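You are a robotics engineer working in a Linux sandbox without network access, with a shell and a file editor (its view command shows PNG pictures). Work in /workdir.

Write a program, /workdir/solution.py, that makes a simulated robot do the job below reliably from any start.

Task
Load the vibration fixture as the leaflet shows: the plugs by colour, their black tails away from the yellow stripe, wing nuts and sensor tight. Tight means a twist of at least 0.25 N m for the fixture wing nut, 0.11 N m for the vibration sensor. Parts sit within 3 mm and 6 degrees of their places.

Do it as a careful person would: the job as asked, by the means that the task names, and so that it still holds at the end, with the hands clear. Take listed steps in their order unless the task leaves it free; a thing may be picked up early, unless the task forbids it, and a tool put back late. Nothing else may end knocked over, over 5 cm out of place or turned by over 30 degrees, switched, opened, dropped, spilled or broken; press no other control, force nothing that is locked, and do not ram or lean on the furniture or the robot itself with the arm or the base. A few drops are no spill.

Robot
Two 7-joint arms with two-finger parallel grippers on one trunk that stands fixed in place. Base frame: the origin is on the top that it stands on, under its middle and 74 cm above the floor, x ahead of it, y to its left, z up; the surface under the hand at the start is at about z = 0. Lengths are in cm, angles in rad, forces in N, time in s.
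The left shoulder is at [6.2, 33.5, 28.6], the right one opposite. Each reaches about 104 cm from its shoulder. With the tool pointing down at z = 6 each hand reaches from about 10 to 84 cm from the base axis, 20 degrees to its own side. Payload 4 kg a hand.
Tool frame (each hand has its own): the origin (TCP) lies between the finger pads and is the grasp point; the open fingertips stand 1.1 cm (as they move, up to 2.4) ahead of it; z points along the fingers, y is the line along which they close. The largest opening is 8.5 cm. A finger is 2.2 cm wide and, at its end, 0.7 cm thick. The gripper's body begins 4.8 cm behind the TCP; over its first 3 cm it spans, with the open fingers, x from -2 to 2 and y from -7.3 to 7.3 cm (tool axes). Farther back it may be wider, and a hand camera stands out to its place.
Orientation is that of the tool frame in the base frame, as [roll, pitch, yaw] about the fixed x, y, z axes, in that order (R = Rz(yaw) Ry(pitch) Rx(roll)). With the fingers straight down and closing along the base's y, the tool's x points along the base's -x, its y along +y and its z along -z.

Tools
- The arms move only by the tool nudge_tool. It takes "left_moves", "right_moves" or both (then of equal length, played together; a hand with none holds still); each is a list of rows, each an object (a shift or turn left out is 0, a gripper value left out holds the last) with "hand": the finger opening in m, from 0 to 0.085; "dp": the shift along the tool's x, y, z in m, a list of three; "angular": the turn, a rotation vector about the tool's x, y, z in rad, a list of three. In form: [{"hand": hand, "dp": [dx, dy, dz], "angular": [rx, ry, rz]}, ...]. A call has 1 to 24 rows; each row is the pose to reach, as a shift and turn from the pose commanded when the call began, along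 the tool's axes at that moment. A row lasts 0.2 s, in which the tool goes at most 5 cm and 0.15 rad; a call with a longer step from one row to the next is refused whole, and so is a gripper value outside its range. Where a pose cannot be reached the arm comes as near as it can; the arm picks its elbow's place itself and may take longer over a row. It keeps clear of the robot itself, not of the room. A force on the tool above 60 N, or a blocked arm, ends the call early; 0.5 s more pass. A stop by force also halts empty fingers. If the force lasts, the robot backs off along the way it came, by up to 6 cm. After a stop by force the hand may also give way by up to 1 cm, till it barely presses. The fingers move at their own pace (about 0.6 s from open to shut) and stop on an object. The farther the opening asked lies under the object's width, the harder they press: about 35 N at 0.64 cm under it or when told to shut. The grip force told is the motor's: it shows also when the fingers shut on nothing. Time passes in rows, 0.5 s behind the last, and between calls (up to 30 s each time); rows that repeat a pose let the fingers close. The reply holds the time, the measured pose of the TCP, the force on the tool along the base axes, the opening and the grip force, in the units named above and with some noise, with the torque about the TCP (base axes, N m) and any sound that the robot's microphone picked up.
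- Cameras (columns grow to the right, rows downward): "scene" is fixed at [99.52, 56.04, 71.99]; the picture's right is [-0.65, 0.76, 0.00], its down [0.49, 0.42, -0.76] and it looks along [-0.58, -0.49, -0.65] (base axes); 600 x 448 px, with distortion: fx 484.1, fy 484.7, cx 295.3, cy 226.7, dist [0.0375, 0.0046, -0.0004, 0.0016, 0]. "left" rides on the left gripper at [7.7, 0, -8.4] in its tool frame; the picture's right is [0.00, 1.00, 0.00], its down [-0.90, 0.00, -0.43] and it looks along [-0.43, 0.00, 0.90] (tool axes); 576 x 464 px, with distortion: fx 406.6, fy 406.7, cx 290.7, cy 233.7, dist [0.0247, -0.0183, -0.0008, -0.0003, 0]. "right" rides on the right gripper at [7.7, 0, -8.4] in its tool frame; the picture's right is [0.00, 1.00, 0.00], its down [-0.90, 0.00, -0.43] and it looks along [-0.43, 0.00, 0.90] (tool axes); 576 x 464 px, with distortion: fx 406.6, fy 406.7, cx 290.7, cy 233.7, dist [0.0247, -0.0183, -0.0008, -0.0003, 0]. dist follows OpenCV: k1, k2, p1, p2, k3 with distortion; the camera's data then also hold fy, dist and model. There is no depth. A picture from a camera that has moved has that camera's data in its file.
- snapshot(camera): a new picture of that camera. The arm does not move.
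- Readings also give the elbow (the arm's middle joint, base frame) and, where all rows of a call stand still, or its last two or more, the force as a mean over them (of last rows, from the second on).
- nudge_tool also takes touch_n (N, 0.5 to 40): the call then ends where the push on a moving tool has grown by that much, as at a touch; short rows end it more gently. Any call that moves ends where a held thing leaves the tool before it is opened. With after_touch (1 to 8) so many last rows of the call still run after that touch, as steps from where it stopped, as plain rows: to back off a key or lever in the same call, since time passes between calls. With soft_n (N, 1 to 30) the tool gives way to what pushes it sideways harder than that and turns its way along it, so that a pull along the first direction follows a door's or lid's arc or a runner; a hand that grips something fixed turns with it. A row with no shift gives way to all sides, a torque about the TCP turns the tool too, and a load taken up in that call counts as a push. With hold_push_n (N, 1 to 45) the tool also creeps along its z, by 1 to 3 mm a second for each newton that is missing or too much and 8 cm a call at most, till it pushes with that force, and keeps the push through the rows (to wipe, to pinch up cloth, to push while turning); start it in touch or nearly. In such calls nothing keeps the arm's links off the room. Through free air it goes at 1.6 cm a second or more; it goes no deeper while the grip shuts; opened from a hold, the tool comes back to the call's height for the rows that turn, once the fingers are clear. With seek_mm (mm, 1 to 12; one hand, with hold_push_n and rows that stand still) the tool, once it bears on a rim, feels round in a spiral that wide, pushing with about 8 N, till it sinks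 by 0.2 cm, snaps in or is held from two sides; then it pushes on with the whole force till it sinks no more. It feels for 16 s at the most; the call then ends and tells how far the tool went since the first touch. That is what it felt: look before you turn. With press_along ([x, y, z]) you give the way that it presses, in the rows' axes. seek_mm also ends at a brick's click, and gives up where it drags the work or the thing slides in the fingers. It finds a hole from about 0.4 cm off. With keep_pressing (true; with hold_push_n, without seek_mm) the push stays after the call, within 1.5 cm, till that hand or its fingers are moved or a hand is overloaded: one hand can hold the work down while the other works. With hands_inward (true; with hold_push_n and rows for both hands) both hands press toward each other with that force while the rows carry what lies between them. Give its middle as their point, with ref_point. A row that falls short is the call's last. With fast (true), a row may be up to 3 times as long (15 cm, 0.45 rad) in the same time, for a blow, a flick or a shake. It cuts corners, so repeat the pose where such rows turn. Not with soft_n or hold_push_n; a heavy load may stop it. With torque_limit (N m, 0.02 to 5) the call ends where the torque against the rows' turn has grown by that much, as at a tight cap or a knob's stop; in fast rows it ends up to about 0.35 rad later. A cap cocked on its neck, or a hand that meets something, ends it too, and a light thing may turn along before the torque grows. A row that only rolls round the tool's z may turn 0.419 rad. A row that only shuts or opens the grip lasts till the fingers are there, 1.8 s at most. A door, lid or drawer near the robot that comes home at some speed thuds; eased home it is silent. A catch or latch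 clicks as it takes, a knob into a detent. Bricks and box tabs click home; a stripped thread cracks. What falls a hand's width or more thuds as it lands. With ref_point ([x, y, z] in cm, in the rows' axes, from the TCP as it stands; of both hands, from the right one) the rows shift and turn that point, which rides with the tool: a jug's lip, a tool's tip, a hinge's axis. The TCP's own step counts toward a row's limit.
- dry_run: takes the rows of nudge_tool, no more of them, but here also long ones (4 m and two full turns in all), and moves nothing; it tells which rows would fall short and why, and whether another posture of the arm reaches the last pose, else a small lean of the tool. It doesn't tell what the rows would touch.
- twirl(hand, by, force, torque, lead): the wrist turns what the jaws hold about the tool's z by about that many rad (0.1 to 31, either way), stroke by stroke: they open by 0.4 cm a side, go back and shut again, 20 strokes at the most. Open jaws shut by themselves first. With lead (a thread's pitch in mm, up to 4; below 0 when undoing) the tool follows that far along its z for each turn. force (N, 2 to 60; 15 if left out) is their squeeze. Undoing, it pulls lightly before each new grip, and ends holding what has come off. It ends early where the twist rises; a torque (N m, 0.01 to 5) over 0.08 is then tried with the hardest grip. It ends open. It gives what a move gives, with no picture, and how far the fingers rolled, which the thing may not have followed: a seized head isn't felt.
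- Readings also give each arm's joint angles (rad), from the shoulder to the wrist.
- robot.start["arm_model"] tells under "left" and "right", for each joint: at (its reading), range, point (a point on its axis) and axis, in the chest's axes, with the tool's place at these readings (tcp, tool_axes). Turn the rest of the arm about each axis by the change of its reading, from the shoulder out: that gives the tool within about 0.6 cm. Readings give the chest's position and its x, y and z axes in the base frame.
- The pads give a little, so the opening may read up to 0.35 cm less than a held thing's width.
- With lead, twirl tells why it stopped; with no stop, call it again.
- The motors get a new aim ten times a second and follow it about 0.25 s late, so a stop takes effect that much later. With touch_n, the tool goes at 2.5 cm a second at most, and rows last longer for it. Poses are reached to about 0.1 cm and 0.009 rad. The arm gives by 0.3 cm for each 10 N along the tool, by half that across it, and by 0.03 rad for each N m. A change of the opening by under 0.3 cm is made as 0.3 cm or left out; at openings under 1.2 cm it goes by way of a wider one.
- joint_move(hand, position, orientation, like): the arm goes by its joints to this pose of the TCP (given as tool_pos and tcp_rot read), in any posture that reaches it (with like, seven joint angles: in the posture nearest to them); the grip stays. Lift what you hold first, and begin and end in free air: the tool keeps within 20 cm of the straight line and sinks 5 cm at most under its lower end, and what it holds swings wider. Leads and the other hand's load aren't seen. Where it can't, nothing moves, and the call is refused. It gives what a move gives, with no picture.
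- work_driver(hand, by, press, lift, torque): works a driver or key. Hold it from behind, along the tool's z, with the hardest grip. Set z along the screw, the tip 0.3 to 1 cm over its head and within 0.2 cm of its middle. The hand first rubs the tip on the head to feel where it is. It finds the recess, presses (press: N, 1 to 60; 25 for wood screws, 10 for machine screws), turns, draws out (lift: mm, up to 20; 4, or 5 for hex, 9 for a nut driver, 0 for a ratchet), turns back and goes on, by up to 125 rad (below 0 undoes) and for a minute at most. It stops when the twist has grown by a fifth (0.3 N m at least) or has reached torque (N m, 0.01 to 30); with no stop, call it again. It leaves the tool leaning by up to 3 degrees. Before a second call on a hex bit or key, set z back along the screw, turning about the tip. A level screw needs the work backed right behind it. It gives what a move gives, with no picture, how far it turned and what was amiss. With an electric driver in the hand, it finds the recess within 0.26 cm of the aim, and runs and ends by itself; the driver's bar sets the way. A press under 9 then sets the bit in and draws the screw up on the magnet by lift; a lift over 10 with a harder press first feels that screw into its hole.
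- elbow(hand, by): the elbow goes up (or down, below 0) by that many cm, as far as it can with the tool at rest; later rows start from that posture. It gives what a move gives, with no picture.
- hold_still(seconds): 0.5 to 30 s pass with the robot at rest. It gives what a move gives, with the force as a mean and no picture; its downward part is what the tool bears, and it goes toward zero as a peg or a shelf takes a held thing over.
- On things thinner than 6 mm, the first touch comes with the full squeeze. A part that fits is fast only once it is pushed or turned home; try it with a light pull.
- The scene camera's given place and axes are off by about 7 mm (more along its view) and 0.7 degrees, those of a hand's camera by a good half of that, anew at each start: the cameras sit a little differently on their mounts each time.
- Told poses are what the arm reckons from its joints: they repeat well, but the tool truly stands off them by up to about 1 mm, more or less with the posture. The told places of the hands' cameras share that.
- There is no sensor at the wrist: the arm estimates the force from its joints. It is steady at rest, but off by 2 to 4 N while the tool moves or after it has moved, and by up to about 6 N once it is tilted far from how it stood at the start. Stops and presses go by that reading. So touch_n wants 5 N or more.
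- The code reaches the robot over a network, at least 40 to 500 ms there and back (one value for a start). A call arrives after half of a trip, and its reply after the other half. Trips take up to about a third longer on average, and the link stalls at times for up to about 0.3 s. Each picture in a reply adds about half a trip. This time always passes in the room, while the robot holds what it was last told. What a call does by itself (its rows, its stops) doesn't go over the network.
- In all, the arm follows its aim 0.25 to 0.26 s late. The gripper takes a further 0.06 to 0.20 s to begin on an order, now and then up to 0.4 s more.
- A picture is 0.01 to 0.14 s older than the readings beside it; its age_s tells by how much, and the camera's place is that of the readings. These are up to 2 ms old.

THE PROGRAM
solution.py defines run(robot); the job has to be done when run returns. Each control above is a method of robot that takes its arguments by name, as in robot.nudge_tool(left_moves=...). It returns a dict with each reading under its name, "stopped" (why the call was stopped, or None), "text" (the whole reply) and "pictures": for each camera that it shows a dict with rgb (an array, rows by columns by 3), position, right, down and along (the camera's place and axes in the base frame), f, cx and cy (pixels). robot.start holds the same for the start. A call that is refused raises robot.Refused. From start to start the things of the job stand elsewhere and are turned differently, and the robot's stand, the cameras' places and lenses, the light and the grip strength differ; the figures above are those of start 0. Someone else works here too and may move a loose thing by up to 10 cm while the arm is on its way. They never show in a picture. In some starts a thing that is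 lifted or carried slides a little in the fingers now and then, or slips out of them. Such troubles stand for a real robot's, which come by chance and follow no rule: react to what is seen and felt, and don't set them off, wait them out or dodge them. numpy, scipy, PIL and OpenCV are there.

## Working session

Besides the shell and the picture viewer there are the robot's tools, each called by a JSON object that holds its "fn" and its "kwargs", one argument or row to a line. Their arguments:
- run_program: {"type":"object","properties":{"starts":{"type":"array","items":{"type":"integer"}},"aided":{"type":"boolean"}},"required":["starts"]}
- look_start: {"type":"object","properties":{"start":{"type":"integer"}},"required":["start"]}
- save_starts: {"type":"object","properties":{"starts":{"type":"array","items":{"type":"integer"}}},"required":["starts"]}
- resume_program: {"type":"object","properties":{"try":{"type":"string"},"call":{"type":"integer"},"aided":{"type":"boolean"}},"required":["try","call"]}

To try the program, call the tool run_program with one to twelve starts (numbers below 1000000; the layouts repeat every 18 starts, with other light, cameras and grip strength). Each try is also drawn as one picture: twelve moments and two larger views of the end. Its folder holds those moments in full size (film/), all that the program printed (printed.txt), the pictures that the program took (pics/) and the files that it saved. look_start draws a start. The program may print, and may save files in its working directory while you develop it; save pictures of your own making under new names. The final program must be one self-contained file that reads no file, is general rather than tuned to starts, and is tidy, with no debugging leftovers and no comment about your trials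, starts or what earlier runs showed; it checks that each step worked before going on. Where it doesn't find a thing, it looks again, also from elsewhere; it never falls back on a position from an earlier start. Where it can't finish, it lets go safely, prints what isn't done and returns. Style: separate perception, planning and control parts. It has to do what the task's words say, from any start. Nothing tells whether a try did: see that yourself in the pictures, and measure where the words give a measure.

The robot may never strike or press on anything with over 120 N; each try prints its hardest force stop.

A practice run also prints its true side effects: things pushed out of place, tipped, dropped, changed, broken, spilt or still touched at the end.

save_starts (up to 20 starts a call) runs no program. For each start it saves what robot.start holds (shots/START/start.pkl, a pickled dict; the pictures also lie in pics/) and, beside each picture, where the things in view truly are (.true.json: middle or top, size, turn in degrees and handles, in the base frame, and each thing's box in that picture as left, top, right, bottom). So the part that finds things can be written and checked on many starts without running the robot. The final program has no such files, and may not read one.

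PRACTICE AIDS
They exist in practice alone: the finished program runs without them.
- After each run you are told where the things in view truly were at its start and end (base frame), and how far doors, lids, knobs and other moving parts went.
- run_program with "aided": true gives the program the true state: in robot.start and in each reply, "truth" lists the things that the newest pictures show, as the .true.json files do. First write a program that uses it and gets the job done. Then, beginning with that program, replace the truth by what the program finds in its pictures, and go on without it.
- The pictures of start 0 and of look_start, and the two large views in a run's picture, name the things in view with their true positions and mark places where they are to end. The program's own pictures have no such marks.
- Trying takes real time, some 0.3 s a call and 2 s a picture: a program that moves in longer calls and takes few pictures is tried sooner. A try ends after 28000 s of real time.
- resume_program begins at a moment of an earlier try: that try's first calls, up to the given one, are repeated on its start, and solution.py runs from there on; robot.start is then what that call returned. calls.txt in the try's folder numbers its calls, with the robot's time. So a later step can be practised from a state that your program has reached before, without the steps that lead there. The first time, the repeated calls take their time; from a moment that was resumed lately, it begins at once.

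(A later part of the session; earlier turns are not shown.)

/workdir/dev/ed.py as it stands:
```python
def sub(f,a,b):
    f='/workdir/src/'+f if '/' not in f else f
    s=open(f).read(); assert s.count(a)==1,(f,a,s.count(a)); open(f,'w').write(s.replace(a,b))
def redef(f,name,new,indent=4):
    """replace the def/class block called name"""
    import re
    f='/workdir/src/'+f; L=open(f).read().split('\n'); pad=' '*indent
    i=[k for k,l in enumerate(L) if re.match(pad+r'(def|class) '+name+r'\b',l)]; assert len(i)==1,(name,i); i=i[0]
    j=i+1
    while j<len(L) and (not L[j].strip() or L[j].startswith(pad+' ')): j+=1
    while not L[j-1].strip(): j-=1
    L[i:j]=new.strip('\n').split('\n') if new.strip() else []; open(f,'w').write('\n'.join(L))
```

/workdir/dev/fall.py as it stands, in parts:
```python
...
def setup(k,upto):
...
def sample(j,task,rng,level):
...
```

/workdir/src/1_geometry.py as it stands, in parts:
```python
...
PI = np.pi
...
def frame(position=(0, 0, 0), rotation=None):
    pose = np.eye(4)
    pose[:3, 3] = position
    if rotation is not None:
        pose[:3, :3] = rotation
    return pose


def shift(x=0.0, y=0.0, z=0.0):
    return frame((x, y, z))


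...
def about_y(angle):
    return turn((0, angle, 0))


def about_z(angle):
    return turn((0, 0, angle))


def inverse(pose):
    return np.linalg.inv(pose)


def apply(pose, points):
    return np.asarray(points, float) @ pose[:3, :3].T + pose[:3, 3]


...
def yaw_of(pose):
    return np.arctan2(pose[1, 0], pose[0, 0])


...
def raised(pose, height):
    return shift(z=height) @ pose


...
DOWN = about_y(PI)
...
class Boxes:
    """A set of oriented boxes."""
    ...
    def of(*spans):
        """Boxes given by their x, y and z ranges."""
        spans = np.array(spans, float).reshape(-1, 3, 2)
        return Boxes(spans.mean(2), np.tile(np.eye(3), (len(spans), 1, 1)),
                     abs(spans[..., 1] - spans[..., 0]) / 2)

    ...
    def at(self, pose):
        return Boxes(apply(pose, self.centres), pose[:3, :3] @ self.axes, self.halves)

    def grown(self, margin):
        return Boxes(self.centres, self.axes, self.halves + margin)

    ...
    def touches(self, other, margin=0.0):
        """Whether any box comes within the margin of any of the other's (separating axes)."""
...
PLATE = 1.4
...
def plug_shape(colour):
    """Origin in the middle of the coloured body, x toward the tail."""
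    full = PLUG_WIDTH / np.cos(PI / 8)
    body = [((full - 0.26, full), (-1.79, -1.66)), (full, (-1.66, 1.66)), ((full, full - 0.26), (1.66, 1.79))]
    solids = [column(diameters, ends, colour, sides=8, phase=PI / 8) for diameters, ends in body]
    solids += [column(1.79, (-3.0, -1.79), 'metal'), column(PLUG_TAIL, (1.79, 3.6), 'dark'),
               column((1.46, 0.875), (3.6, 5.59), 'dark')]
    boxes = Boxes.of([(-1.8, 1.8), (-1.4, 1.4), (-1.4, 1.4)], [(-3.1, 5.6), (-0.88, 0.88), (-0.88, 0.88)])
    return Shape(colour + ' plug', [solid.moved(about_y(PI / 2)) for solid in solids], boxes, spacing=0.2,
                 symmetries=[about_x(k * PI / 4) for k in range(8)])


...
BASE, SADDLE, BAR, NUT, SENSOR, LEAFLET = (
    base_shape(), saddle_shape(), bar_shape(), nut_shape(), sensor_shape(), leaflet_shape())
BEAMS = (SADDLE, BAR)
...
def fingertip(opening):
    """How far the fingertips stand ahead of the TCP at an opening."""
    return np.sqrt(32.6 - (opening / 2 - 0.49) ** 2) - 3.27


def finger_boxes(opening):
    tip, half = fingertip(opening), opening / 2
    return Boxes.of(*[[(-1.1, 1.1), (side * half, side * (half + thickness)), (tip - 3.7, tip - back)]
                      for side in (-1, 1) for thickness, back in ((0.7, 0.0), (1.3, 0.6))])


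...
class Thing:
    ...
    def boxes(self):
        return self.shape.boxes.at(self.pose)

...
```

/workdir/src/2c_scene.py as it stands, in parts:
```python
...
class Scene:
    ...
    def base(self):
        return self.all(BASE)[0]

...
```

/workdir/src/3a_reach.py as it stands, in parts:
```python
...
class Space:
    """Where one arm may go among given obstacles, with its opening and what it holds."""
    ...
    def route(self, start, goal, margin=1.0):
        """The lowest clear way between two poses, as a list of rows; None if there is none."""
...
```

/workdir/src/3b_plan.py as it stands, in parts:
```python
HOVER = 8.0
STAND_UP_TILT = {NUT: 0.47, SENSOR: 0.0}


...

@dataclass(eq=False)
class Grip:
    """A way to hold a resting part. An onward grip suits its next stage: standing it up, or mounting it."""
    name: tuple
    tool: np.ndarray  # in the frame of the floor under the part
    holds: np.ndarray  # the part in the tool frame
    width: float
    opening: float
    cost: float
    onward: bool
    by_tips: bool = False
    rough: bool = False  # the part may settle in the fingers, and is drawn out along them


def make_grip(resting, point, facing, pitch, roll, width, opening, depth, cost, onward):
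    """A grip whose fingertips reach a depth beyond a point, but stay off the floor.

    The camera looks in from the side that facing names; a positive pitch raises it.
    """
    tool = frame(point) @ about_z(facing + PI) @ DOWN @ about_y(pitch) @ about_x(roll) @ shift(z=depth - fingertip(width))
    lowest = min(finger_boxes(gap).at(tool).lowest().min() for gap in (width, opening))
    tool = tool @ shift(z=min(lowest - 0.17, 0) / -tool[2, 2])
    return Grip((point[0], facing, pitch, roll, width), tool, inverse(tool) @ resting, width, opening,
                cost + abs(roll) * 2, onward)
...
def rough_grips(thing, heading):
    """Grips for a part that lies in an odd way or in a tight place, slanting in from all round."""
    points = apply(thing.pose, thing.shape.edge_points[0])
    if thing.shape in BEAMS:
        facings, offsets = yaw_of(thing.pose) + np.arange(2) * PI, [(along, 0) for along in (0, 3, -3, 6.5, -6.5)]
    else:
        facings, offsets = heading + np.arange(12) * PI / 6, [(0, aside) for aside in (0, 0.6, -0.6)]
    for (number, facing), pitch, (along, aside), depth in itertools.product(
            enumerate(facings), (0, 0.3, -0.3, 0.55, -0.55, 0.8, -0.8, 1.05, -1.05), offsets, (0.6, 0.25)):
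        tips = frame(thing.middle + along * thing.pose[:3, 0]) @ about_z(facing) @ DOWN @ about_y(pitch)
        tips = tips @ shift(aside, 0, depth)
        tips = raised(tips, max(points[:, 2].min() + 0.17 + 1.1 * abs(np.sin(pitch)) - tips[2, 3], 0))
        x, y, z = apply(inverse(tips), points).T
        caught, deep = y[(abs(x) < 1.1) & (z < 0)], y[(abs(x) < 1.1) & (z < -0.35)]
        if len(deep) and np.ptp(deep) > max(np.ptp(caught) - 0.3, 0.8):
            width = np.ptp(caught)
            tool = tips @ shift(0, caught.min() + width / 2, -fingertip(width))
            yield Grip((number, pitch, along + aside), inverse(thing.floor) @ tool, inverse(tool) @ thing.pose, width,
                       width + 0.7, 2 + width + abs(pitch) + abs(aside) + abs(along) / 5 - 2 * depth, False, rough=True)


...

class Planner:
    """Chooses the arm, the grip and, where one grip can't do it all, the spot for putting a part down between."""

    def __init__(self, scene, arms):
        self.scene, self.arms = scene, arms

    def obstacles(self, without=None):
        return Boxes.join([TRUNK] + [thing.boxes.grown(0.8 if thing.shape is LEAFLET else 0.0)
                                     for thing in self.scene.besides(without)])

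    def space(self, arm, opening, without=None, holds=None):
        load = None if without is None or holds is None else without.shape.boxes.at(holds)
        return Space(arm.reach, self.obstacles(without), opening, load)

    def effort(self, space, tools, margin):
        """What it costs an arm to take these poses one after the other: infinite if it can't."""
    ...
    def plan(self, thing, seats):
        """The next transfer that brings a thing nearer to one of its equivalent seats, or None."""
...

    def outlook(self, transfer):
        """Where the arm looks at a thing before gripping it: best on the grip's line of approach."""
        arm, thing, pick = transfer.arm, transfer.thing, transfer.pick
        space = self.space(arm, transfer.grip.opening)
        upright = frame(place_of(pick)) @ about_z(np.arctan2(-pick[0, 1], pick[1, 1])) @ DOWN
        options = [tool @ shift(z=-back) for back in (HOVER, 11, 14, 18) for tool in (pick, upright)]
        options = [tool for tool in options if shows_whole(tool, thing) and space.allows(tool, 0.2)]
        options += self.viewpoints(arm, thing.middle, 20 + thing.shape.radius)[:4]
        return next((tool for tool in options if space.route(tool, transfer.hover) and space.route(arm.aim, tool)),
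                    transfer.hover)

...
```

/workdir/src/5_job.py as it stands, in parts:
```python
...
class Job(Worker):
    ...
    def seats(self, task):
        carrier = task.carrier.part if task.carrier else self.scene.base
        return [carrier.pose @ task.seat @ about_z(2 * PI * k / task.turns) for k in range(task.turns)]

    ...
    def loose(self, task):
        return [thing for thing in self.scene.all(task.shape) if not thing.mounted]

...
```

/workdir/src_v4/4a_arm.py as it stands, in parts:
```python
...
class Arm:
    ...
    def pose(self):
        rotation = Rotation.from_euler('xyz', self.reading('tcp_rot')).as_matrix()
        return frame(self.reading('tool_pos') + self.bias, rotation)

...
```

```bash
cd /workdir && python - <<'E'
exec(open('dev/ed.py').read())
sub('3b_plan.py','''class Planner:
''','''@dataclass(eq=False)
class Shove:
    """A push with shut fingers, from a start pose and by a shift."""
    thing: Thing
    arm: object
    name: tuple
    start: np.ndarray
    way: np.ndarray
    cost: float


def behind(thing, heading, side, pitch, height):
    """The pose at which shut fingers reach down to a height right behind a thing, to push it along a heading."""
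    fingers = finger_boxes(0.0)
    tool = frame(thing.middle) @ about_z(heading + side) @ DOWN @ about_y(pitch) @ shift(z=-fingertip(0.0))
    tool, step = raised(tool, height - fingers.at(tool).lowest().min()), about_z(heading) @ shift(-0.15) @ about_z(-heading)
    while fingers.at(tool).touches(thing.boxes):
        tool = step @ tool
    return tool


class Planner:
''')
sub('3b_plan.py','''    def outlook(self, transfer):''','''    def shove(self, thing):
        """A push that takes a part out of a nook in which it can't be gripped, or None."""
        obstacles, lowest = self.obstacles(thing), thing.boxes.lowest().min()
        top = apply(thing.pose, thing.shape.corners)[:, 2].max()
        shoves = []
        for number in range(12):
            heading = yaw_of((thing if thing.shape in BEAMS else self.scene.base).pose) + number * PI / 6
            ways = [shift(way * np.cos(heading), way * np.sin(heading)) for way in (1.5, 3.0, 4.5, 6.0)]
            if any(thing.boxes.grown(-0.3).at(way).touches(obstacles) for way in ways):
                continue
            room = np.linalg.norm(apply(ways[-1], thing.middle) - self.scene.base.middle)
            for side, pitch, rise in itertools.product((0, PI), (0, 0.4, -0.4, 0.8, -0.8, 1.1, -1.1), (0.2, 0.5, 0.85)):
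                start, name = behind(thing, heading, side, pitch, lowest + rise * (top - lowest)), (number, pitch, rise)
                tools = [start @ shift(z=-HOVER), start @ shift(z=-3), start] + [way @ start for way in ways]
                for arm in self.arms:
                    cost = self.effort(Space(arm.reach, obstacles, 0.0), tools, 0.0) + abs(pitch) + 3 * rise - room / 3
                    shoves.append(Shove(thing, arm, name, start, ways[-1], cost + 2 * thing.failed_grips.count(name)))
        shoves = sorted([shove for shove in shoves if shove.cost < np.inf], key=lambda shove: shove.cost)
        return next((shove for shove in shoves[:12]
                     if self.space(shove.arm, 0.0).route(shove.arm.aim, shove.start @ shift(z=-HOVER))), None)

    def outlook(self, transfer):''')
E
cat > dev/shv.py <<'E'
import sys; _a=sys.argv[1:]; sys.argv=sys.argv[:1]
exec(open('/workdir/dev/fall.py').read())
rng=np.random.default_rng(3)
def H_(s): return s and f'{s.arm.side[0]} {s.name} c{s.cost:.0f}'
for upto in (11,9):
  n=0
  while n<8:
    k=int(rng.integers(18)); j,task=setup(k,upto); th=sample(j,task,rng,PLATE); l=apply(inverse(j.scene.base.pose),th.middle)
    if l[1]<0 or abs(l[0])>7 or j.planner.plan(th,j.seats(task)): continue
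    n+=1; t0=time.time(); print(k,th.shape.name,th.rest,np.round(l,1),H_(j.planner.shove(th)),f'{time.time()-t0:.0f}s',flush=True)
for upto in (8,4):
  for i in range(4):
    k=int(rng.integers(18)); j,task=setup(k,upto); sc=j.scene; th=j.loose(task)[0]; S=th.shape; y=rng.choice((-1,1))*(5.6+(1.6 if S is BAR else 2.3))
    th.pose=sc.base.pose@shift(rng.uniform(-2,2),y); tr=j.planner.plan(th,j.seats(task)); t0=time.time()
    print(k,S.name,round(y,1),bool(tr),H_(j.planner.shove(th)),f'{time.time()-t0:.0f}s',flush=True)
E
timeout 550 python dev/shv.py
```

```text
3 sensor upright [2.2 5.1 3. ] None 0s
9 sensor upright [-2.5  4.4  3. ] None 0s
15 sensor upright [1.4 5.  3. ] None 0s
6 sensor upright [2.4 4.3 3. ] None 0s
1 sensor level [2.6 4.2 2.3] None 0s
11 sensor upright [-1.4  4.6  3. ] None 0s
14 sensor upright [-6.5  5.3  3. ] r (5, -0.8, 0.85) c-2 1s
1 sensor level [-6.7  4.1  2.3] None 0s
11 wing nut inverted [-2.6  3.3  2.4] None 0s
10 wing nut rolled left [2.8 4.8 2.2] None 0s
13 wing nut inverted [-2.4  4.8  2.4] None 0s
14 wing nut level [1.3 4.  2.2] None 0s
1 wing nut rolled right [1.6 4.4 2.2] None 0s
0 wing nut rolled left [5.8 5.1 2.2] None 0s
9 wing nut rolled right [2.6 3.9 2.2] None 0s
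6 wing nut upright [-1.4  4.3  2.4] None 0s
5 clamp bar -7.2 False l (9, 0, 0.85) c-2 1s
0 clamp bar -7.2 False None 0s
9 clamp bar 7.2 False None 0s
16 clamp bar 7.2 False l (3, -0.4, 0.85) c-2 1s
14 saddle 7.9 True l (0, 0, 0.85) c-1 0s
15 saddle -7.9 False l (9, 0, 0.5) c-3 1s
4 saddle 7.9 False None 0s
10 saddle -7.9 False r (9, 0, 0.5) c-3 1s
```

```bash
cd /workdir && python - <<'E'
exec(open('dev/ed.py').read())
sub('1_geometry.py','''    boxes = Boxes.of([(-1.8, 1.8), (-1.4, 1.4), (-1.4, 1.4)], [(-3.1, 5.6), (-0.88, 0.88), (-0.88, 0.88)])
''','''    boxes = Boxes.of(*[[ends, (-half, half), (-half, half)]
                       for ends, half in (((-1.8, 1.8), 1.4), ((-3.1, 3.6), 0.88), ((3.6, 5.6), 0.6))])
''')
sub('3b_plan.py','''            for side, pitch, rise in itertools.product((0, PI), (0, 0.4, -0.4, 0.8, -0.8, 1.1, -1.1), (0.2, 0.5, 0.85)):
''','''            for side, pitch, rise in itertools.product(np.arange(4) * PI / 2, SLANTS, (0.2, 0.5, 0.87)):
''')
sub('3b_plan.py','''    for (number, facing), pitch, (along, aside), depth in itertools.product(
            enumerate(facings), (0, 0.3, -0.3, 0.55, -0.55, 0.8, -0.8, 1.05, -1.05), offsets, (0.6, 0.25)):
''','''    for (number, facing), pitch, (along, aside), depth in itertools.product(
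            enumerate(facings), SLANTS, offsets, (0.6, 0.25)):
''')
sub('3b_plan.py','''HOVER = 8.0
''','''HOVER = 8.0
SLANTS = (0, 0.3, -0.3, 0.55, -0.55, 0.8, -0.8, 1.05, -1.05)
''')
E
timeout 550 python dev/shv.py
```

```text
3 sensor upright [2.2 5.1 3. ] None 1s
9 sensor upright [-2.5  4.4  3. ] None 0s
15 sensor upright [1.4 5.  3. ] None 1s
6 sensor upright [2.4 4.3 3. ] None 1s
1 sensor level [2.6 4.2 2.3] None 1s
11 sensor upright [-1.4  4.6  3. ] None 0s
14 sensor upright [-6.5  5.3  3. ] r (5, -0.8, 0.87) c-1 1s
1 sensor level [-6.7  4.1  2.3] None 1s
11 wing nut inverted [-2.6  3.3  2.4] None 0s
10 wing nut rolled left [2.8 4.8 2.2] None 2s
13 wing nut inverted [-2.4  4.8  2.4] None 1s
14 wing nut level [1.3 4.  2.2] None 1s
1 wing nut rolled right [1.6 4.4 2.2] None 2s
0 wing nut rolled left [5.8 5.1 2.2] None 2s
9 wing nut rolled right [2.6 3.9 2.2] None 1s
6 wing nut upright [-1.4  4.3  2.4] None 1s
5 clamp bar -7.2 False l (6, 0, 0.2) c-3 2s
0 clamp bar -7.2 False None 0s
9 clamp bar 7.2 False None 0s
16 clamp bar 7.2 False l (6, -0.3, 0.2) c-3 2s
14 saddle 7.9 True l (1, 0, 0.87) c-2 1s
15 saddle -7.9 False l (9, 0, 0.5) c-3 2s
4 saddle 7.9 False None 0s
10 saddle -7.9 False r (9, 0, 0.5) c-3 3s
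```

```bash
cd /workdir && wc -l src/*.py && cat build.sh && cat src/5_job.py
```

```text
   408 src/1_geometry.py
   223 src/2a_view.py
   296 src/2b_find.py
   164 src/2c_scene.py
   152 src/3a_reach.py
   421 src/3b_plan.py
   115 src/4a_arm.py
   278 src/4b_work.py
   228 src/5_job.py
  2285 total
#!/bin/bash
cd /workdir
python - "$1" <<'P'
import glob,sys
text='\n\n\n'.join(open(f).read().strip('\n') for f in sorted(glob.glob('src/*.py')))+'\n'
if sys.argv[1]!='final': text+=open('dev/harness.py').read()
compile(text,'solution.py','exec'); open('solution.py','w').write(text); print(text.count('\n'),'lines')
P
# ======================================================================================
# The job
# ======================================================================================

# As the leaflet shows them: with the yellow stripe in front, from left to right.
PLUG_ROWS = (('blue', 'orange', 'grey'), ('grey', 'blue', 'orange'))
MOST_ROUNDS = 160


@dataclass(eq=False)
class Task:
    """One part to mount: its seat is given in the frame of the part that carries it, in all equivalent turns."""
    name: str
    shape: Shape
    carrier: object  # the task whose part carries this one; None for the base
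    seat: np.ndarray
    turns: int
    part: Thing = None


def leaflet_steps():
    """The leaflet's steps in their order, each a list of tasks that may be done in any order."""
    steps = []
    for layer, (level, colours) in enumerate(zip(('lower', 'upper'), PLUG_ROWS)):
        saddle = Task(f'{level} saddle', SADDLE, None, shift(z=PLATE + layer * SLEEVE), 2)
        steps += [[saddle], [
            Task(f'{level} {colour} plug', PLUGS[colour], saddle,
                 shift(slot * POCKET_PITCH, 0, SADDLE_FLOOR + PLUG_WIDTH / 2) @ about_z(PI / 2), 1)
            for slot, colour in enumerate(colours, -1)]]
    bar = Task('clamp bar', BAR, None, shift(z=PLATE + 2 * SLEEVE), 2)
    nuts = [Task(f'{side} wing nut', NUT, None, shift(x, 0, bar.seat[2, 3] + BAR_THICKNESS), 12)
            for side, x in (('left', -STUD_X), ('right', STUD_X))]
    return steps + [[bar], nuts, [Task('vibration sensor', SENSOR, bar, shift(z=BAR_THICKNESS), 12)]]


class Job(Worker):
    """Works through the leaflet, checking each part before going on to the next."""

    def __init__(self, robot):
        super().__init__(robot)
        self.steps = leaflet_steps()
        self.current = self.inspected = None
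        self.reviewed = False

    def undone(self):
        return [task for step in self.steps for task in step if task.part is None]

    def seats(self, task):
        carrier = task.carrier.part if task.carrier else self.scene.base
        return [carrier.pose @ task.seat @ about_z(2 * PI * k / task.turns) for k in range(task.turns)]

    def landings(self, task):
        """The poses that a part would take if it fell right onto its seat or stud."""
        if task.shape in THREADS:
            return [raised(seat, THREADS[task.shape].entry) for seat in self.seats(task)[:task.turns // 2]]
        return self.seats(task)[:1]

    def loose(self, task):
        return [thing for thing in self.scene.all(task.shape) if not thing.mounted]

    def do_all(self):
        self.clear_away()
        self.get_bearings()
        for _ in range(MOST_ROUNDS):
            tasks = self.open_tasks()
            if not tasks:
                return
            for shape in {task.shape for task in tasks} & set(self.scene.missing()):
                raise Trouble(f'a {shape.name} is nowhere to be seen')
            try:
                self.work_on(*self.next_transfer(tasks))
            except self.robot.Refused as refusal:
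                print(f'Trying again: {refusal}.')
        raise Trouble('too many attempts were needed')

    def open_tasks(self):
        """The undone tasks of the first step that has any."""
        for step in self.steps:
            for task in step:
                self.count_if_seated(task)
            tasks = [task for task in step if task.part is None]
            if tasks:
                return tasks
        return []

    def work_on(self, task, transfer):
        """Takes a close look at the part, so that the transfer can be planned anew; after that, carries it out."""
        arm, thing = transfer.arm, transfer.thing
        inspected, self.inspected, self.current = self.inspected == (arm, thing), None, thing
        try:
            if inspected:
                self.reviewed = False
                self.carry_out(task, transfer)
            elif thing.shape in BEAMS and thing.on_mat and not self.reviewed:
                self.reviewed = True
                self.review_plugs(arm)
            else:
                self.travel(arm, self.planner.outlook(transfer), transfer.grip.opening)
                self.inspected = (arm, thing) if self.inspect(arm, thing) else None
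        except Trouble as trouble:
            print(f'Trying again: {trouble}.')
            thing.failed_grips.append(transfer.grip.name)

    def review_plugs(self, arm):
        """Looks at the top row of plugs before it is covered; a plug that has left its pocket is to do again."""
        row = [step for step in self.steps if all(task.part for task in step)][-1:]
        doubted = [task for step in row for task in step]
        for turned in (0.0, 1.6):
            for view in self.view_of(arm, self.scene.base.middle, 30, turned) if doubted else ():
                self.scene.track_fixture(view)
                doubted = [task for task in doubted if not self.seen_seated(view, task)]
        parts = [task.part for task in doubted]
        for task, part in zip(doubted, parts):
            task.part, part.mounted = None, False
        for task, part in zip(doubted, parts):
            self.search(arm, part, self.landings(task))

    def seen_seated(self, view, task):
        return self.scene.track_part(view, task.part) and self.seat_number(task, task.part) is not None

    def seat_number(self, task, thing):
        """Which of the task's equivalent seats a thing lies on, if any."""
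        misses = [apart(seat, thing.pose) for seat in self.seats(task)]
        return next((number for number, (way, angle) in enumerate(misses) if way < 0.22 and angle < 0.07), None)

    def count_if_seated(self, task):
        """Counts a task as done once a loose part has been seen to lie on its seat."""
        for thing in self.loose(task) if task.shape not in THREADS else ():
            number = self.seat_number(task, thing)
            if number is not None and task.part is None:
                thing.pose = levelled(thing.pose @ about_z(PI * number), self.seats(task)[0][2, 3])
                thing.mounted, task.part = True, thing

    def on_stud(self, task, thing):
        """Whether a thing is a nut or sensor that was seen to sit upright on the task's stud."""
        x, y, z = place_of(inverse(self.seats(task)[0]) @ thing.pose)
        return (thing.shape in THREADS and np.hypot(x, y) < 0.3 and -0.5 < z < THREADS[thing.shape].stud - 0.2
                and thing.pose[2, 2] > 0.97)

    def next_transfer(self, tasks):
        """The next move: first for a part that sits on its stud, then for the one last handled, then for any."""
        ways = []
        for task in tasks:
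            for thing in filter(lambda thing: self.on_stud(task, thing), self.loose(task)):
                thing.pose = levelled(frame(place_of(self.seats(task)[0]), thing.pose[:3, :3]), thing.pose[2, 3])
                ways.append((task, [thing], [thing.pose]))
        ways += [(task, [self.current], self.seats(task)) for task in tasks if self.current in self.loose(task)]
        ways += [(task, self.loose(task), self.seats(task)) for task in tasks]
        for task, things, seats in ways:
            transfers = list(filter(None, (self.planner.plan(thing, seats) for thing in things)))
            if transfers:
                return task, min(transfers, key=lambda transfer: transfer.cost)
        raise Trouble(f'no way was found to take a {tasks[0].shape.name} to its seat')

    def carry_out(self, task, transfer):
        """Does one transfer; a part that won't go on is put back, and one that gets away is looked for."""
        arm, thing, in_place = transfer.arm, transfer.thing, transfer.in_place
        origin = Thing(thing.shape, thing.pose, thing.rest)
        try:
            if not self.pick(transfer):
                thing.failed_grips.append(transfer.grip.name)
            elif transfer.outcome:
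                self.put_down(transfer)
                if not transfer.grip.rough:
                    return
            elif self.mount(task, transfer, in_place):
                return
        except Slipped as slip:
            print(f'Looking for it: {slip}.')
            arm.release(transfer.grip.opening + 0.6)
        except (Trouble, self.robot.Refused):
            if arm.load is not None and not self.put_back(transfer, origin):
                self.search(arm, thing, self.landings(task))
            raise
        self.search(arm, thing, self.landings(task))

    def put_back(self, transfer, origin):
        """Returns the held part to the mat where it lay, else lets it go; tells whether it got back."""
        with suppress(Trouble, Slipped, self.robot.Refused):
            if origin.on_mat:
                self.put_down(Transfer(transfer.thing, transfer.arm, transfer.grip, origin.pose, 0.0, origin))
                return True
        self.let_go(transfer.arm)
        return False

    def mount(self, task, transfer, in_place):
        """Mounts the held part and lets go; tells whether it is tight, or is seen where it was left."""
        arm, thing = transfer.arm, transfer.thing
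        seat = self.seats(task)[0] if in_place else self.bring_on(task, transfer)
        tight = thing.shape in THREADS and self.screw_down(arm, seat, transfer.stroke)
        arm.release(transfer.grip.opening)
        arm.move(raised(arm.aim, 7))
        view, thing.pose = arm.look(), seat
        self.scene.track_fixture(view)
        if task.carrier:
            self.scene.track_part(view, task.carrier.part)
        thing.pose = min(self.seats(task), key=lambda pose: apart(pose, seat)[1])
        if tight:
            self.scene.track_turn(view, thing)
            thing.mounted, task.part = True, thing
        elif thing.shape not in THREADS and self.scene.track_part(view, thing):
            self.count_if_seated(task)
        return thing.mounted

    def bring_on(self, task, transfer):
        """Puts the held part on its seat or stud, trying beside the measured place if need be; returns the seat."""
        arm, shape = transfer.arm, transfer.thing.shape
        number = np.argmin([apart(seat, transfer.goal)[1] for seat in self.seats(task)])
        skill = self.start_on if shape in THREADS else self.slide_on if shape in BEAMS else self.lay_in
        for offset in trial_offsets(shape):
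            view = self.sight(transfer, lambda: self.seats(task)[number])
            if task.carrier:
                self.scene.track_part(view, task.carrier.part)
            seat = self.seats(task)[number]
            if skill(arm, seat @ offset):
                return seat
            arm.move(raised(seat, transfer.lead) @ inverse(arm.holds), stride=1.0)
        raise Trouble(f'the {task.name} did not go onto its seat')


def run(robot):
    job = Job(robot)
    try:
        job.do_all()
    except (Trouble, robot.Refused) as trouble:
        print(f'Stopped: {trouble}. Not done: {", ".join(task.name for task in job.undone())}.')
    with suppress(Trouble, robot.Refused):
        job.park()
```

```bash
cd /workdir && cat src/3b_plan.py
```

```text
HOVER = 8.0
SLANTS = (0, 0.3, -0.3, 0.55, -0.55, 0.8, -0.8, 1.05, -1.05)
STAND_UP_TILT = {NUT: 0.47, SENSOR: 0.0}


@dataclass
class Thread:
    """How a part is screwed on."""
    stud: float  # the stud's height over the seat
    entry: float  # its height over its seat when the thread takes
    pitch: float
    strokes: tuple  # the angles after which the fingers can take it anew
    opening: float  # lets the fingers turn back around it
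    stop_twist: float
    proof_twist: float


THREADS = {NUT: Thread(1.7, 0.8, 0.125, (PI, PI / 2), 4.6, 0.5, 0.4),
           SENSOR: Thread(0.7, 0.3, 0.08, (PI, PI / 3), 3.3, 0.25, 0.22)}


def trial_offsets(shape):
    """Where to try a part, relative to its measured seat, one after the other."""
    if shape in THREADS:
        beside = [about_z(angle) @ shift(0.13) @ about_z(-angle) for angle in np.arange(6) * PI / 3]
    elif shape in BEAMS:
        beside = [shift(0.12), shift(-0.12), shift(y=0.12), shift(y=-0.12), about_z(0.013), about_z(-0.013)]
    else:
        beside = [shift(0.15), shift(-0.15)]
    return [np.eye(4)] * 2 + beside


@dataclass(eq=False)
class Grip:
    """A way to hold a resting part. An onward grip suits its next stage: standing it up, or mounting it."""
    name: tuple
    tool: np.ndarray  # in the frame of the floor under the part
    holds: np.ndarray  # the part in the tool frame
    width: float
    opening: float
    cost: float
    onward: bool
    by_tips: bool = False
    rough: bool = False  # the part may settle in the fingers, and is drawn out along them


def make_grip(resting, point, facing, pitch, roll, width, opening, depth, cost, onward):
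    """A grip whose fingertips reach a depth beyond a point, but stay off the floor.

    The camera looks in from the side that facing names; a positive pitch raises it.
    """
    tool = frame(point) @ about_z(facing + PI) @ DOWN @ about_y(pitch) @ about_x(roll) @ shift(z=depth - fingertip(width))
    lowest = min(finger_boxes(gap).at(tool).lowest().min() for gap in (width, opening))
    tool = tool @ shift(z=min(lowest - 0.17, 0) / -tool[2, 2])
    return Grip((point[0], facing, pitch, roll, width), tool, inverse(tool) @ resting, width, opening,
                cost + abs(roll) * 2, onward)


def beam_grips(shape):
    width, resting = (SADDLE_WIDTH if shape is SADDLE else BAR_WIDTH), shape.rests['level']
    offsets = {2.3: 0.0, 0.0: 0.4, -2.3: 0.8, 4.6: 1.0, -4.6: 1.2, 6.3: 1.5, -6.3: 1.5}
    leans = [(pitch, 0) for pitch in (0.17, 0.35, 0.0, 0.52, -0.25, -0.52)] + [(0.17, 0.1), (0.17, -0.1)]
    for facing, offset, (pitch, roll) in itertools.product((0, PI), offsets, leans):
        yield make_grip(resting, (offset * np.cos(facing), 0, 0.6), facing, pitch, roll, width, width + 1.3, 0.6,
                        offsets[offset] + 2 * abs(pitch - 0.17) + 2 * bool(roll),
                        abs(offset) < 3 and -0.1 < pitch < 0.4 and not roll)


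def plug_grips(shape):
    resting = shape.rests['level']
    body, _, axis = place_of(resting)
    for facing, lean, roll in itertools.product((PI, 0), (0, 0.25, 0.5, -0.25), (0, 0.3, -0.3)):
        pitch = -lean * np.cos(facing)
        tail = body + 3.55 + 1.4 * max(-lean, 0)
        yield make_grip(resting, (tail, 0, axis), facing, pitch, roll, PLUG_TAIL, 3.0, 0.8,
                        2 * abs(lean) + 0.2 * (facing == 0), abs(lean) < 0.3)
    for facing, pitch in itertools.product((0, PI), (0, 0.25, -0.25, 0.5, -0.5)):
        yield make_grip(resting, (body, 0, axis), facing, pitch, 0, PLUG_WIDTH, 4.0, 0.8, abs(pitch), False)
    for facing, lean, roll in itertools.product((0, PI), (0, 0.25), (0, 0.3, -0.3)):
        yield make_grip(resting, (body - 3.2, 0, axis), facing, lean * np.cos(facing), roll, PLUG_TAIL, 3.0, 0.8,
                        1 + lean, False)


def upright_grips(shape):
    width, facings = (NUT_BODY, 2) if shape is NUT else (SENSOR_FLATS, 6)
    for facing, pitch in itertools.product(np.arange(facings) * 2 * PI / facings, (0, 0.35, -0.35)):
        yield make_grip(shape.rests['upright'], (0, 0, 0.6), facing, pitch, 0, width, 3.3, 0.6, abs(pitch), pitch == 0)


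def lying_sensor_grips():
    resting = SENSOR.rests['level']
    foot = resting[0, 3]
    for facing, pitch in ((PI, PI / 4), (0, -PI / 4)):
        yield make_grip(resting, (foot + 1.57, 0, 0.93), facing, pitch, 0, SENSOR_BODY, 3.3, 0.05, 0.5 * (pitch < 0), True)
    for facing, pitch, roll in itertools.product((0, PI), (0, 0.3, -0.3), (0, 0.2, -0.2)):
        yield make_grip(resting, (foot + 2.15, 0, 0.93), facing, pitch, roll, SENSOR_BODY, 3.3, 0.8, abs(pitch), False)


def lying_nut_grips(rest):
    """From wing tip to wing tip, the low finger on the low wing; or from foot to wing tops, to move it."""
    likely = {'rolled left': 0.11, 'rolled right': -0.11}.get(rest, 0.0)
    ahead = {'nose down': 0.9, 'inverted': 0.0}.get(rest, 1.0)
    for facing, pitch, roll in itertools.product((0, PI), (0, 0.25, -0.25), (0.0, 0.11, -0.11)):
        rolled = shift(z=NUT_BODY / 2) @ about_x(roll) @ shift(z=-NUT_BODY / 2)
        tool = (rolled @ shift(0.5 if pitch else ahead) @ about_z(facing + PI) @ DOWN @ about_y(pitch)
                @ shift(z=-fingertip(NUT_SPAN)))
        tool = raised(tool, -finger_boxes(NUT_SPAN).at(tool).lowest().min())
        holds = inverse(tool) @ rolled @ NUT.rests['level']
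        yield Grip((facing, pitch, roll), tool, holds, NUT_SPAN, 4.6, 3.5 * (roll != likely) + 6 * abs(pitch),
                   facing == pitch == 0, by_tips=True)
    for facing, pitch in itertools.product((PI / 2, -PI / 2), (0, 0.3, -0.3)):
        yield make_grip(NUT.rests[rest], (-0.1, 0, 0.85), facing, pitch, 0, 1.85, 3.4, 0.8, 3 + abs(pitch), False)


def rough_grips(thing, heading):
    """Grips for a part that lies in an odd way or in a tight place, slanting in from all round."""
    points = apply(thing.pose, thing.shape.edge_points[0])
    if thing.shape in BEAMS:
        facings, offsets = yaw_of(thing.pose) + np.arange(2) * PI, [(along, 0) for along in (0, 3, -3, 6.5, -6.5)]
    else:
        facings, offsets = heading + np.arange(12) * PI / 6, [(0, aside) for aside in (0, 0.6, -0.6)]
    for (number, facing), pitch, (along, aside), depth in itertools.product(
            enumerate(facings), SLANTS, offsets, (0.6, 0.25)):
        tips = frame(thing.middle + along * thing.pose[:3, 0]) @ about_z(facing) @ DOWN @ about_y(pitch)
        tips = tips @ shift(aside, 0, depth)
        tips = raised(tips, max(points[:, 2].min() + 0.17 + 1.1 * abs(np.sin(pitch)) - tips[2, 3], 0))
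        x, y, z = apply(inverse(tips), points).T
        caught, deep = y[(abs(x) < 1.1) & (z < 0)], y[(abs(x) < 1.1) & (z < -0.35)]
        if len(deep) and np.ptp(deep) > max(np.ptp(caught) - 0.3, 0.8):
            width = np.ptp(caught)
            tool = tips @ shift(0, caught.min() + width / 2, -fingertip(width))
            yield Grip((number, pitch, along + aside), inverse(thing.floor) @ tool, inverse(tool) @ thing.pose, width,
                       width + 0.7, 2 + width + abs(pitch) + abs(aside) + abs(along) / 5 - 2 * depth, False, rough=True)


@lru_cache(maxsize=None)
def grips(shape, rest):
    if rest == 'upright':
        return list(upright_grips(shape))
    if shape in STAND_UP_TILT:
        return list(lying_nut_grips(rest) if shape is NUT else lying_sensor_grips())
    return list(beam_grips(shape) if shape in BEAMS else plug_grips(shape))


@dataclass(eq=False)
class Transfer:
    """One pick and place: onto the seat, or else onto the mat, where a given outcome is expected."""
    thing: Thing
    arm: object
    grip: Grip
    goal: np.ndarray
    cost: float
    outcome: Thing = None
    stroke: float = 0.0

    @property
    def pick(self):
        return self.thing.floor @ self.grip.tool

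    @property
    def hover(self):
        return self.pick @ shift(z=-HOVER)

    @property
    def place(self):
        return self.goal @ inverse(self.grip.holds)

    @property
    def in_place(self):
        """Whether the part is already on its stud, and only has to be screwed down."""
        return self.stroke > 0 and apart(self.thing.pose, self.goal)[0] < 0.01

    @property
    def lift(self):
        """The shift that takes the part out; one that has fallen has to clear the fixture."""
        if self.grip.rough:
            return frame(-HOVER * self.pick[:3, 2])
        return shift(z=3.0 if self.thing.on_mat else max(3.0, STUD_TOP + 0.7 - self.thing.boxes.lowest().min()))

    @property
    def lead(self):
        """From how high over its goal the part is lowered."""
        if self.outcome is None and self.thing.shape in BEAMS:
            return STUD_TOP + 1.5 - self.goal[2, 3]
        return 3.5


@dataclass(eq=False)
class Shove:
    """A push with shut fingers, from a start pose and by a shift."""
    thing: Thing
    arm: object
    name: tuple
    start: np.ndarray
    way: np.ndarray
    cost: float


def behind(thing, heading, side, pitch, height):
    """The pose at which shut fingers reach down to a height right behind a thing, to push it along a heading."""
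    fingers = finger_boxes(0.0)
    tool = frame(thing.middle) @ about_z(heading + side) @ DOWN @ about_y(pitch) @ shift(z=-fingertip(0.0))
    tool, step = raised(tool, height - fingers.at(tool).lowest().min()), about_z(heading) @ shift(-0.15) @ about_z(-heading)
    while fingers.at(tool).touches(thing.boxes):
        tool = step @ tool
    return tool


class Planner:
    """Chooses the arm, the grip and, where one grip can't do it all, the spot for putting a part down between."""

    def __init__(self, scene, arms):
        self.scene, self.arms = scene, arms

    def obstacles(self, without=None):
        return Boxes.join([TRUNK] + [thing.boxes.grown(0.8 if thing.shape is LEAFLET else 0.0)
                                     for thing in self.scene.besides(without)])

    def space(self, arm, opening, without=None, holds=None):
        load = None if without is None or holds is None else without.shape.boxes.at(holds)
        return Space(arm.reach, self.obstacles(without), opening, load)

    def effort(self, space, tools, margin):
        """What it costs an arm to take these poses one after the other: infinite if it can't."""
        if not all(space.allows(tool, margin) for tool in tools):
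            return np.inf
        rolls = [space.reach.posture(tool)[0][6] for tool in tools]
        if abs(np.diff(rolls)).max() > 1.5:
            return np.inf
        return max(space.reach.strain(tool) for tool in tools) + 0.7 * (not space.allows(tools[0], 0.8))

    def pick_effort(self, space, grip, thing):
        tool = thing.floor @ grip.tool
        if grip.by_tips and thing.floor[2, 2] < 0.99:
            return np.inf
        tools = [tool, tool @ shift(z=-3), tool @ shift(z=-HOVER)] + [raised(tool, 5)] * (not grip.rough)
        return self.effort(space, tools, 0.2 if thing.on_mat else 0.0)

    def place_effort(self, space, grip, goal):
        tool = goal @ inverse(grip.holds)
        return self.effort(space, [tool, raised(tool, 5), tool @ shift(z=-5)], 0.4)

    def mount_effort(self, space, grip, seat, stroke):
        tool = seat @ inverse(grip.holds)
        tools = [tool @ about_z(angle) for angle in np.arange(stroke + 0.2, 0, -0.3) if stroke]
        tools += [tool, raised(tool, 3), raised(tool, max(STUD_TOP + 2 - seat[2, 3], 6))]
        return self.effort(space, tools, 0.05) + (1.5 if 0 < stroke < PI else 0)

    def spots(self, thing, resting):
        """Poses of a thing on open mat, the nearest and most open first."""
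        points = self.scene.ground.points[::8, ::8].reshape(-1, 3)
        points = points[self.scene.ground.room(points) > 5]
        boxes = self.obstacles(thing)
        outside = abs(np.einsum('nbi,bij->nbj', points[:, None] - boxes.centres, boxes.axes)) - boxes.halves
        clear = np.linalg.norm(np.maximum(outside, 0), axis=2).min(1)
        ways = np.linalg.norm(points - thing.middle, axis=1) + 0.5 * np.linalg.norm(points - self.scene.base.middle, axis=1)
        for point in points[np.argsort(ways - 5 * np.minimum(clear, 10))[:120]]:
            floors = [frame(point) @ about_z(yaw) for yaw in np.arange(12) * PI / 6]
            yield [floor for floor in floors if self.is_open(thing.shape, floor @ resting, boxes)]

    def is_open(self, shape, pose, obstacles):
        return (self.scene.ground.room(apply(pose, shape.corners[::3])).min() > 2.5
                and not shape.boxes.at(pose).touches(obstacles, 2.0))

    def picks(self, thing, some_grips, spaces):
        """The arms and grips that can take a thing, with their costs."""
        picks = []
        for arm, grip in itertools.product(self.arms, some_grips):
            cost = self.pick_effort(spaces(arm, grip.opening), grip, thing)
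            if cost < np.inf:
                distance, angle = apart(arm.aim, thing.floor @ grip.tool @ shift(z=-HOVER))
                cost += grip.cost + 2 * thing.failed_grips.count(grip.name) + min(0.1 * distance + angle, 1.0)
                picks.append((arm, grip, cost))
        return picks

    def plan(self, thing, seats):
        """The next transfer that brings a thing nearer to one of its equivalent seats, or None."""
        shape, rest = thing.shape, 'upright' if thing.rest == 'upright' else 'level'
        spaces = lru_cache(maxsize=None)(lambda arm, opening: self.space(arm, opening, thing))
        overturned = shape in BEAMS and thing.pose[2, 2] < 0.6
        picks = [] if overturned else self.picks(thing, grips(shape, thing.rest), spaces)
        onward = [pick for pick in picks if pick[1].onward]
        if shape in STAND_UP_TILT and rest != 'upright':
            direct = self.via_mat(thing, onward * thing.on_mat, spaces, shape.grounded(tipped(STAND_UP_TILT[shape])),
                                  Thing(shape, tipped(0), 'upright'), self.followers(shape, 'upright'))
            followers = self.followers(shape, 'level')
        else:
            endings = {(arm, grip): self.endings(shape, arm, grip, seats, spaces)
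                       for arm, grip in itertools.product(self.arms, grips(shape, thing.rest)) if grip.onward}
            transfers = [Transfer(thing, arm, grip, seat, cost + more, stroke=stroke)
                         for arm, grip, cost in onward for more, seat, stroke in endings[arm, grip]]
            direct = self.first_passable([transfer for transfer in transfers if thing.on_mat or transfer.in_place])
            followers = [(arm, [grip], grip.cost + min(end[0] for end in ends))
                         for (arm, grip), ends in endings.items()]
        if direct and (direct.cost < 4.0 or direct.in_place):
            return direct
        resting = Thing(shape, shape.rests[rest], rest)
        staged = self.via_mat(thing, picks, spaces, resting.pose, resting, followers)
        if not direct and (not staged or thing.failed_grips.count(staged.grip.name) > 1):
            staged = self.rescue(thing, spaces, resting, followers, overturned) or staged
        if staged:
            staged.cost += 3.0 + len(thing.stopovers)
        return min(filter(None, (direct, staged)), key=lambda transfer: transfer.cost, default=None)

    def rescue(self, thing, spaces, resting, followers, overturned):
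        """A transfer to open mat by a rough grip; an overturned beam is stood on end there, to fall right side up."""
        shape = thing.shape
        picks = self.picks(thing, list(rough_grips(thing, yaw_of(self.scene.base.pose))), spaces)
        for end in (about_z(0), about_z(PI)) if overturned else ():
            tools = [end @ inverse(grip.holds) for _, grip, _ in picks]
            over_end = [pick for pick, tool in zip(picks, tools) if tool[0, 3] > 5 and tool[0, 2] < -0.45]
            leaning = shift(-6) @ shape.grounded(about_y(-1.19) @ end)
            if transfer := self.via_mat(thing, over_end, spaces, leaning, resting, followers):
                return transfer
        as_it_lies = shape.grounded(about_z(-yaw_of(thing.floor)) @ thing.pose)
        return self.via_mat(thing, picks, spaces, as_it_lies, resting, followers)

    def endings(self, shape, arm, grip, seats, spaces):
        """The ways to mount a part from a grip: effort, seat and, for a screwed part, the stroke."""
        thread = THREADS.get(shape)
        space = spaces(arm, thread.opening if thread else grip.opening)
        return [(self.mount_effort(space, grip, seat, stroke), seat, stroke)
                for seat in seats for stroke in (thread.strokes if thread else [0])]

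    def followers(self, shape, rest):
        """Who may take a part on from the mat: an arm, the grips that it may need, and the cost."""
        onward = [grip for grip in grips(shape, rest) if grip.onward]
        if shape is NUT and rest != 'upright':
            return [(arm, onward, 0.0) for arm in self.arms]
        return [(arm, [grip], grip.cost) for arm in self.arms for grip in onward]

    def via_mat(self, thing, picks, spaces, released, resting, followers):
        """The best transfer to a nearby spot on the mat from which a follower can take the thing on.

        How it is released there, and how it is resting afterward, is given in the spot's frame.
        """
        picks, followers = [sorted([way for way in ways if way[2] < np.inf], key=lambda way: way[2])[:12]
                            for ways in (picks, followers)]
        options, workable = [], 0
        for rank, floors in enumerate(self.spots(thing, resting.pose) if picks and followers else ()):
            known = len(options)
            for floor in floors:
                outcome = Thing(thing.shape, floor @ resting.pose, resting.rest)
                later = min(cost + max(self.pick_effort(spaces(arm, grip.opening), grip, outcome) for grip in needed)
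                            for arm, needed, cost in followers)
                later += sum(np.linalg.norm(place_of(floor) - used) < 3 for used in thing.stopovers)
                for arm, grip, cost in picks if later < np.inf else ():
                    transfer = Transfer(thing, arm, grip, floor @ released, 0.0, outcome)
                    transfer.cost = (cost + later + 0.03 * rank + 0.1 * apart(transfer.pick, transfer.place)[1]
                                     + self.place_effort(spaces(arm, grip.opening + 0.6), grip, transfer.goal))
                    if transfer.cost < np.inf and self.over_mat(transfer.place):
                        options.append(transfer)
            workable += len(options) > known
            if workable >= 6:
                break
        return self.first_passable(options)

    def over_mat(self, tool):
        """Whether a low, slanting hand stays over ground that was seen to be free."""
        along = apply(tool, [(0, 0, -back) for back in (10, 20, 30)])
        return bool(((self.scene.ground.room(along) > 3) | (along[:, 2] > 17)).all())

    def first_passable(self, transfers):
        """The cheapest transfer whose arm finds a way to the thing and on to the goal."""
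        @lru_cache(maxsize=None)
        def gets_there(arm, grip, thing):
            return bool(self.space(arm, grip.opening).route(arm.aim, thing.floor @ grip.tool @ shift(z=-HOVER)))

        tries = 0
        for transfer in sorted(transfers, key=lambda transfer: transfer.cost):
            if transfer.cost < np.inf and tries < 12 and gets_there(transfer.arm, transfer.grip, transfer.thing):
                space = self.space(transfer.arm, transfer.grip.width, transfer.thing, transfer.grip.holds)
                start, goal = transfer.lift @ transfer.pick, raised(transfer.place, transfer.lead)
                if transfer.in_place or space.route(start, goal):
                    return transfer
                tries += 1
        return None

    def shove(self, thing):
        """A push that takes a part out of a nook in which it can't be gripped, or None."""
        obstacles, lowest = self.obstacles(thing), thing.boxes.lowest().min()
        top = apply(thing.pose, thing.shape.corners)[:, 2].max()
        shoves = []
        for number in range(12):
            heading = yaw_of((thing if thing.shape in BEAMS else self.scene.base).pose) + number * PI / 6
            ways = [shift(way * np.cos(heading), way * np.sin(heading)) for way in (1.5, 3.0, 4.5, 6.0)]
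            if any(thing.boxes.grown(-0.3).at(way).touches(obstacles) for way in ways):
                continue
            room = np.linalg.norm(apply(ways[-1], thing.middle) - self.scene.base.middle)
            for side, pitch, rise in itertools.product(np.arange(4) * PI / 2, SLANTS, (0.2, 0.5, 0.87)):
                start, name = behind(thing, heading, side, pitch, lowest + rise * (top - lowest)), (number, pitch, rise)
                tools = [start @ shift(z=-HOVER), start @ shift(z=-3), start] + [way @ start for way in ways]
                for arm in self.arms:
                    cost = self.effort(Space(arm.reach, obstacles, 0.0), tools, 0.0) + abs(pitch) + 3 * rise - room / 3
                    shoves.append(Shove(thing, arm, name, start, ways[-1], cost + 2 * thing.failed_grips.count(name)))
        shoves = sorted([shove for shove in shoves if shove.cost < np.inf], key=lambda shove: shove.cost)
        return next((shove for shove in shoves[:12]
                     if self.space(shove.arm, 0.0).route(shove.arm.aim, shove.start @ shift(z=-HOVER))), None)

    def outlook(self, transfer):
        """Where the arm looks at a thing before gripping it: best on the grip's line of approach."""
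        arm, thing, pick = transfer.arm, transfer.thing, transfer.pick
        space = self.space(arm, transfer.grip.opening)
        upright = frame(place_of(pick)) @ about_z(np.arctan2(-pick[0, 1], pick[1, 1])) @ DOWN
        options = [tool @ shift(z=-back) for back in (HOVER, 11, 14, 18) for tool in (pick, upright)]
        options = [tool for tool in options if shows_whole(tool, thing) and space.allows(tool, 0.2)]
        options += self.viewpoints(arm, thing.middle, 20 + thing.shape.radius)[:4]
        return next((tool for tool in options if space.route(tool, transfer.hover) and space.route(arm.aim, tool)),
                    transfer.hover)

    def viewpoints(self, arm, target, distance, turned=0.0, slanted=0.0):
        """Tool poses from which the arm's camera sees a point; first the easy ones that are turned and slanted as asked."""
        space = self.space(arm, 8.5)
        inward = np.arctan2(*(arm.reach.shoulder - target)[1::-1])
        options = [(looking_at(target, distance + 8 * slant, inward + turned + yaw, slant),
                    abs(slant - slanted) + (0.2 + slanted / 2) * abs(yaw))
                   for slant in (0.0, 0.2, 0.35, 0.5) for yaw in (0, 0.8, -0.8, 1.6, -1.6, 2.4, -2.4)]
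        options = [(tool, cost + arm.reach.strain(tool)) for tool, cost in options if space.allows(tool, 2.0)]
        return [tool for tool, _ in sorted(options, key=lambda option: option[1])]
```

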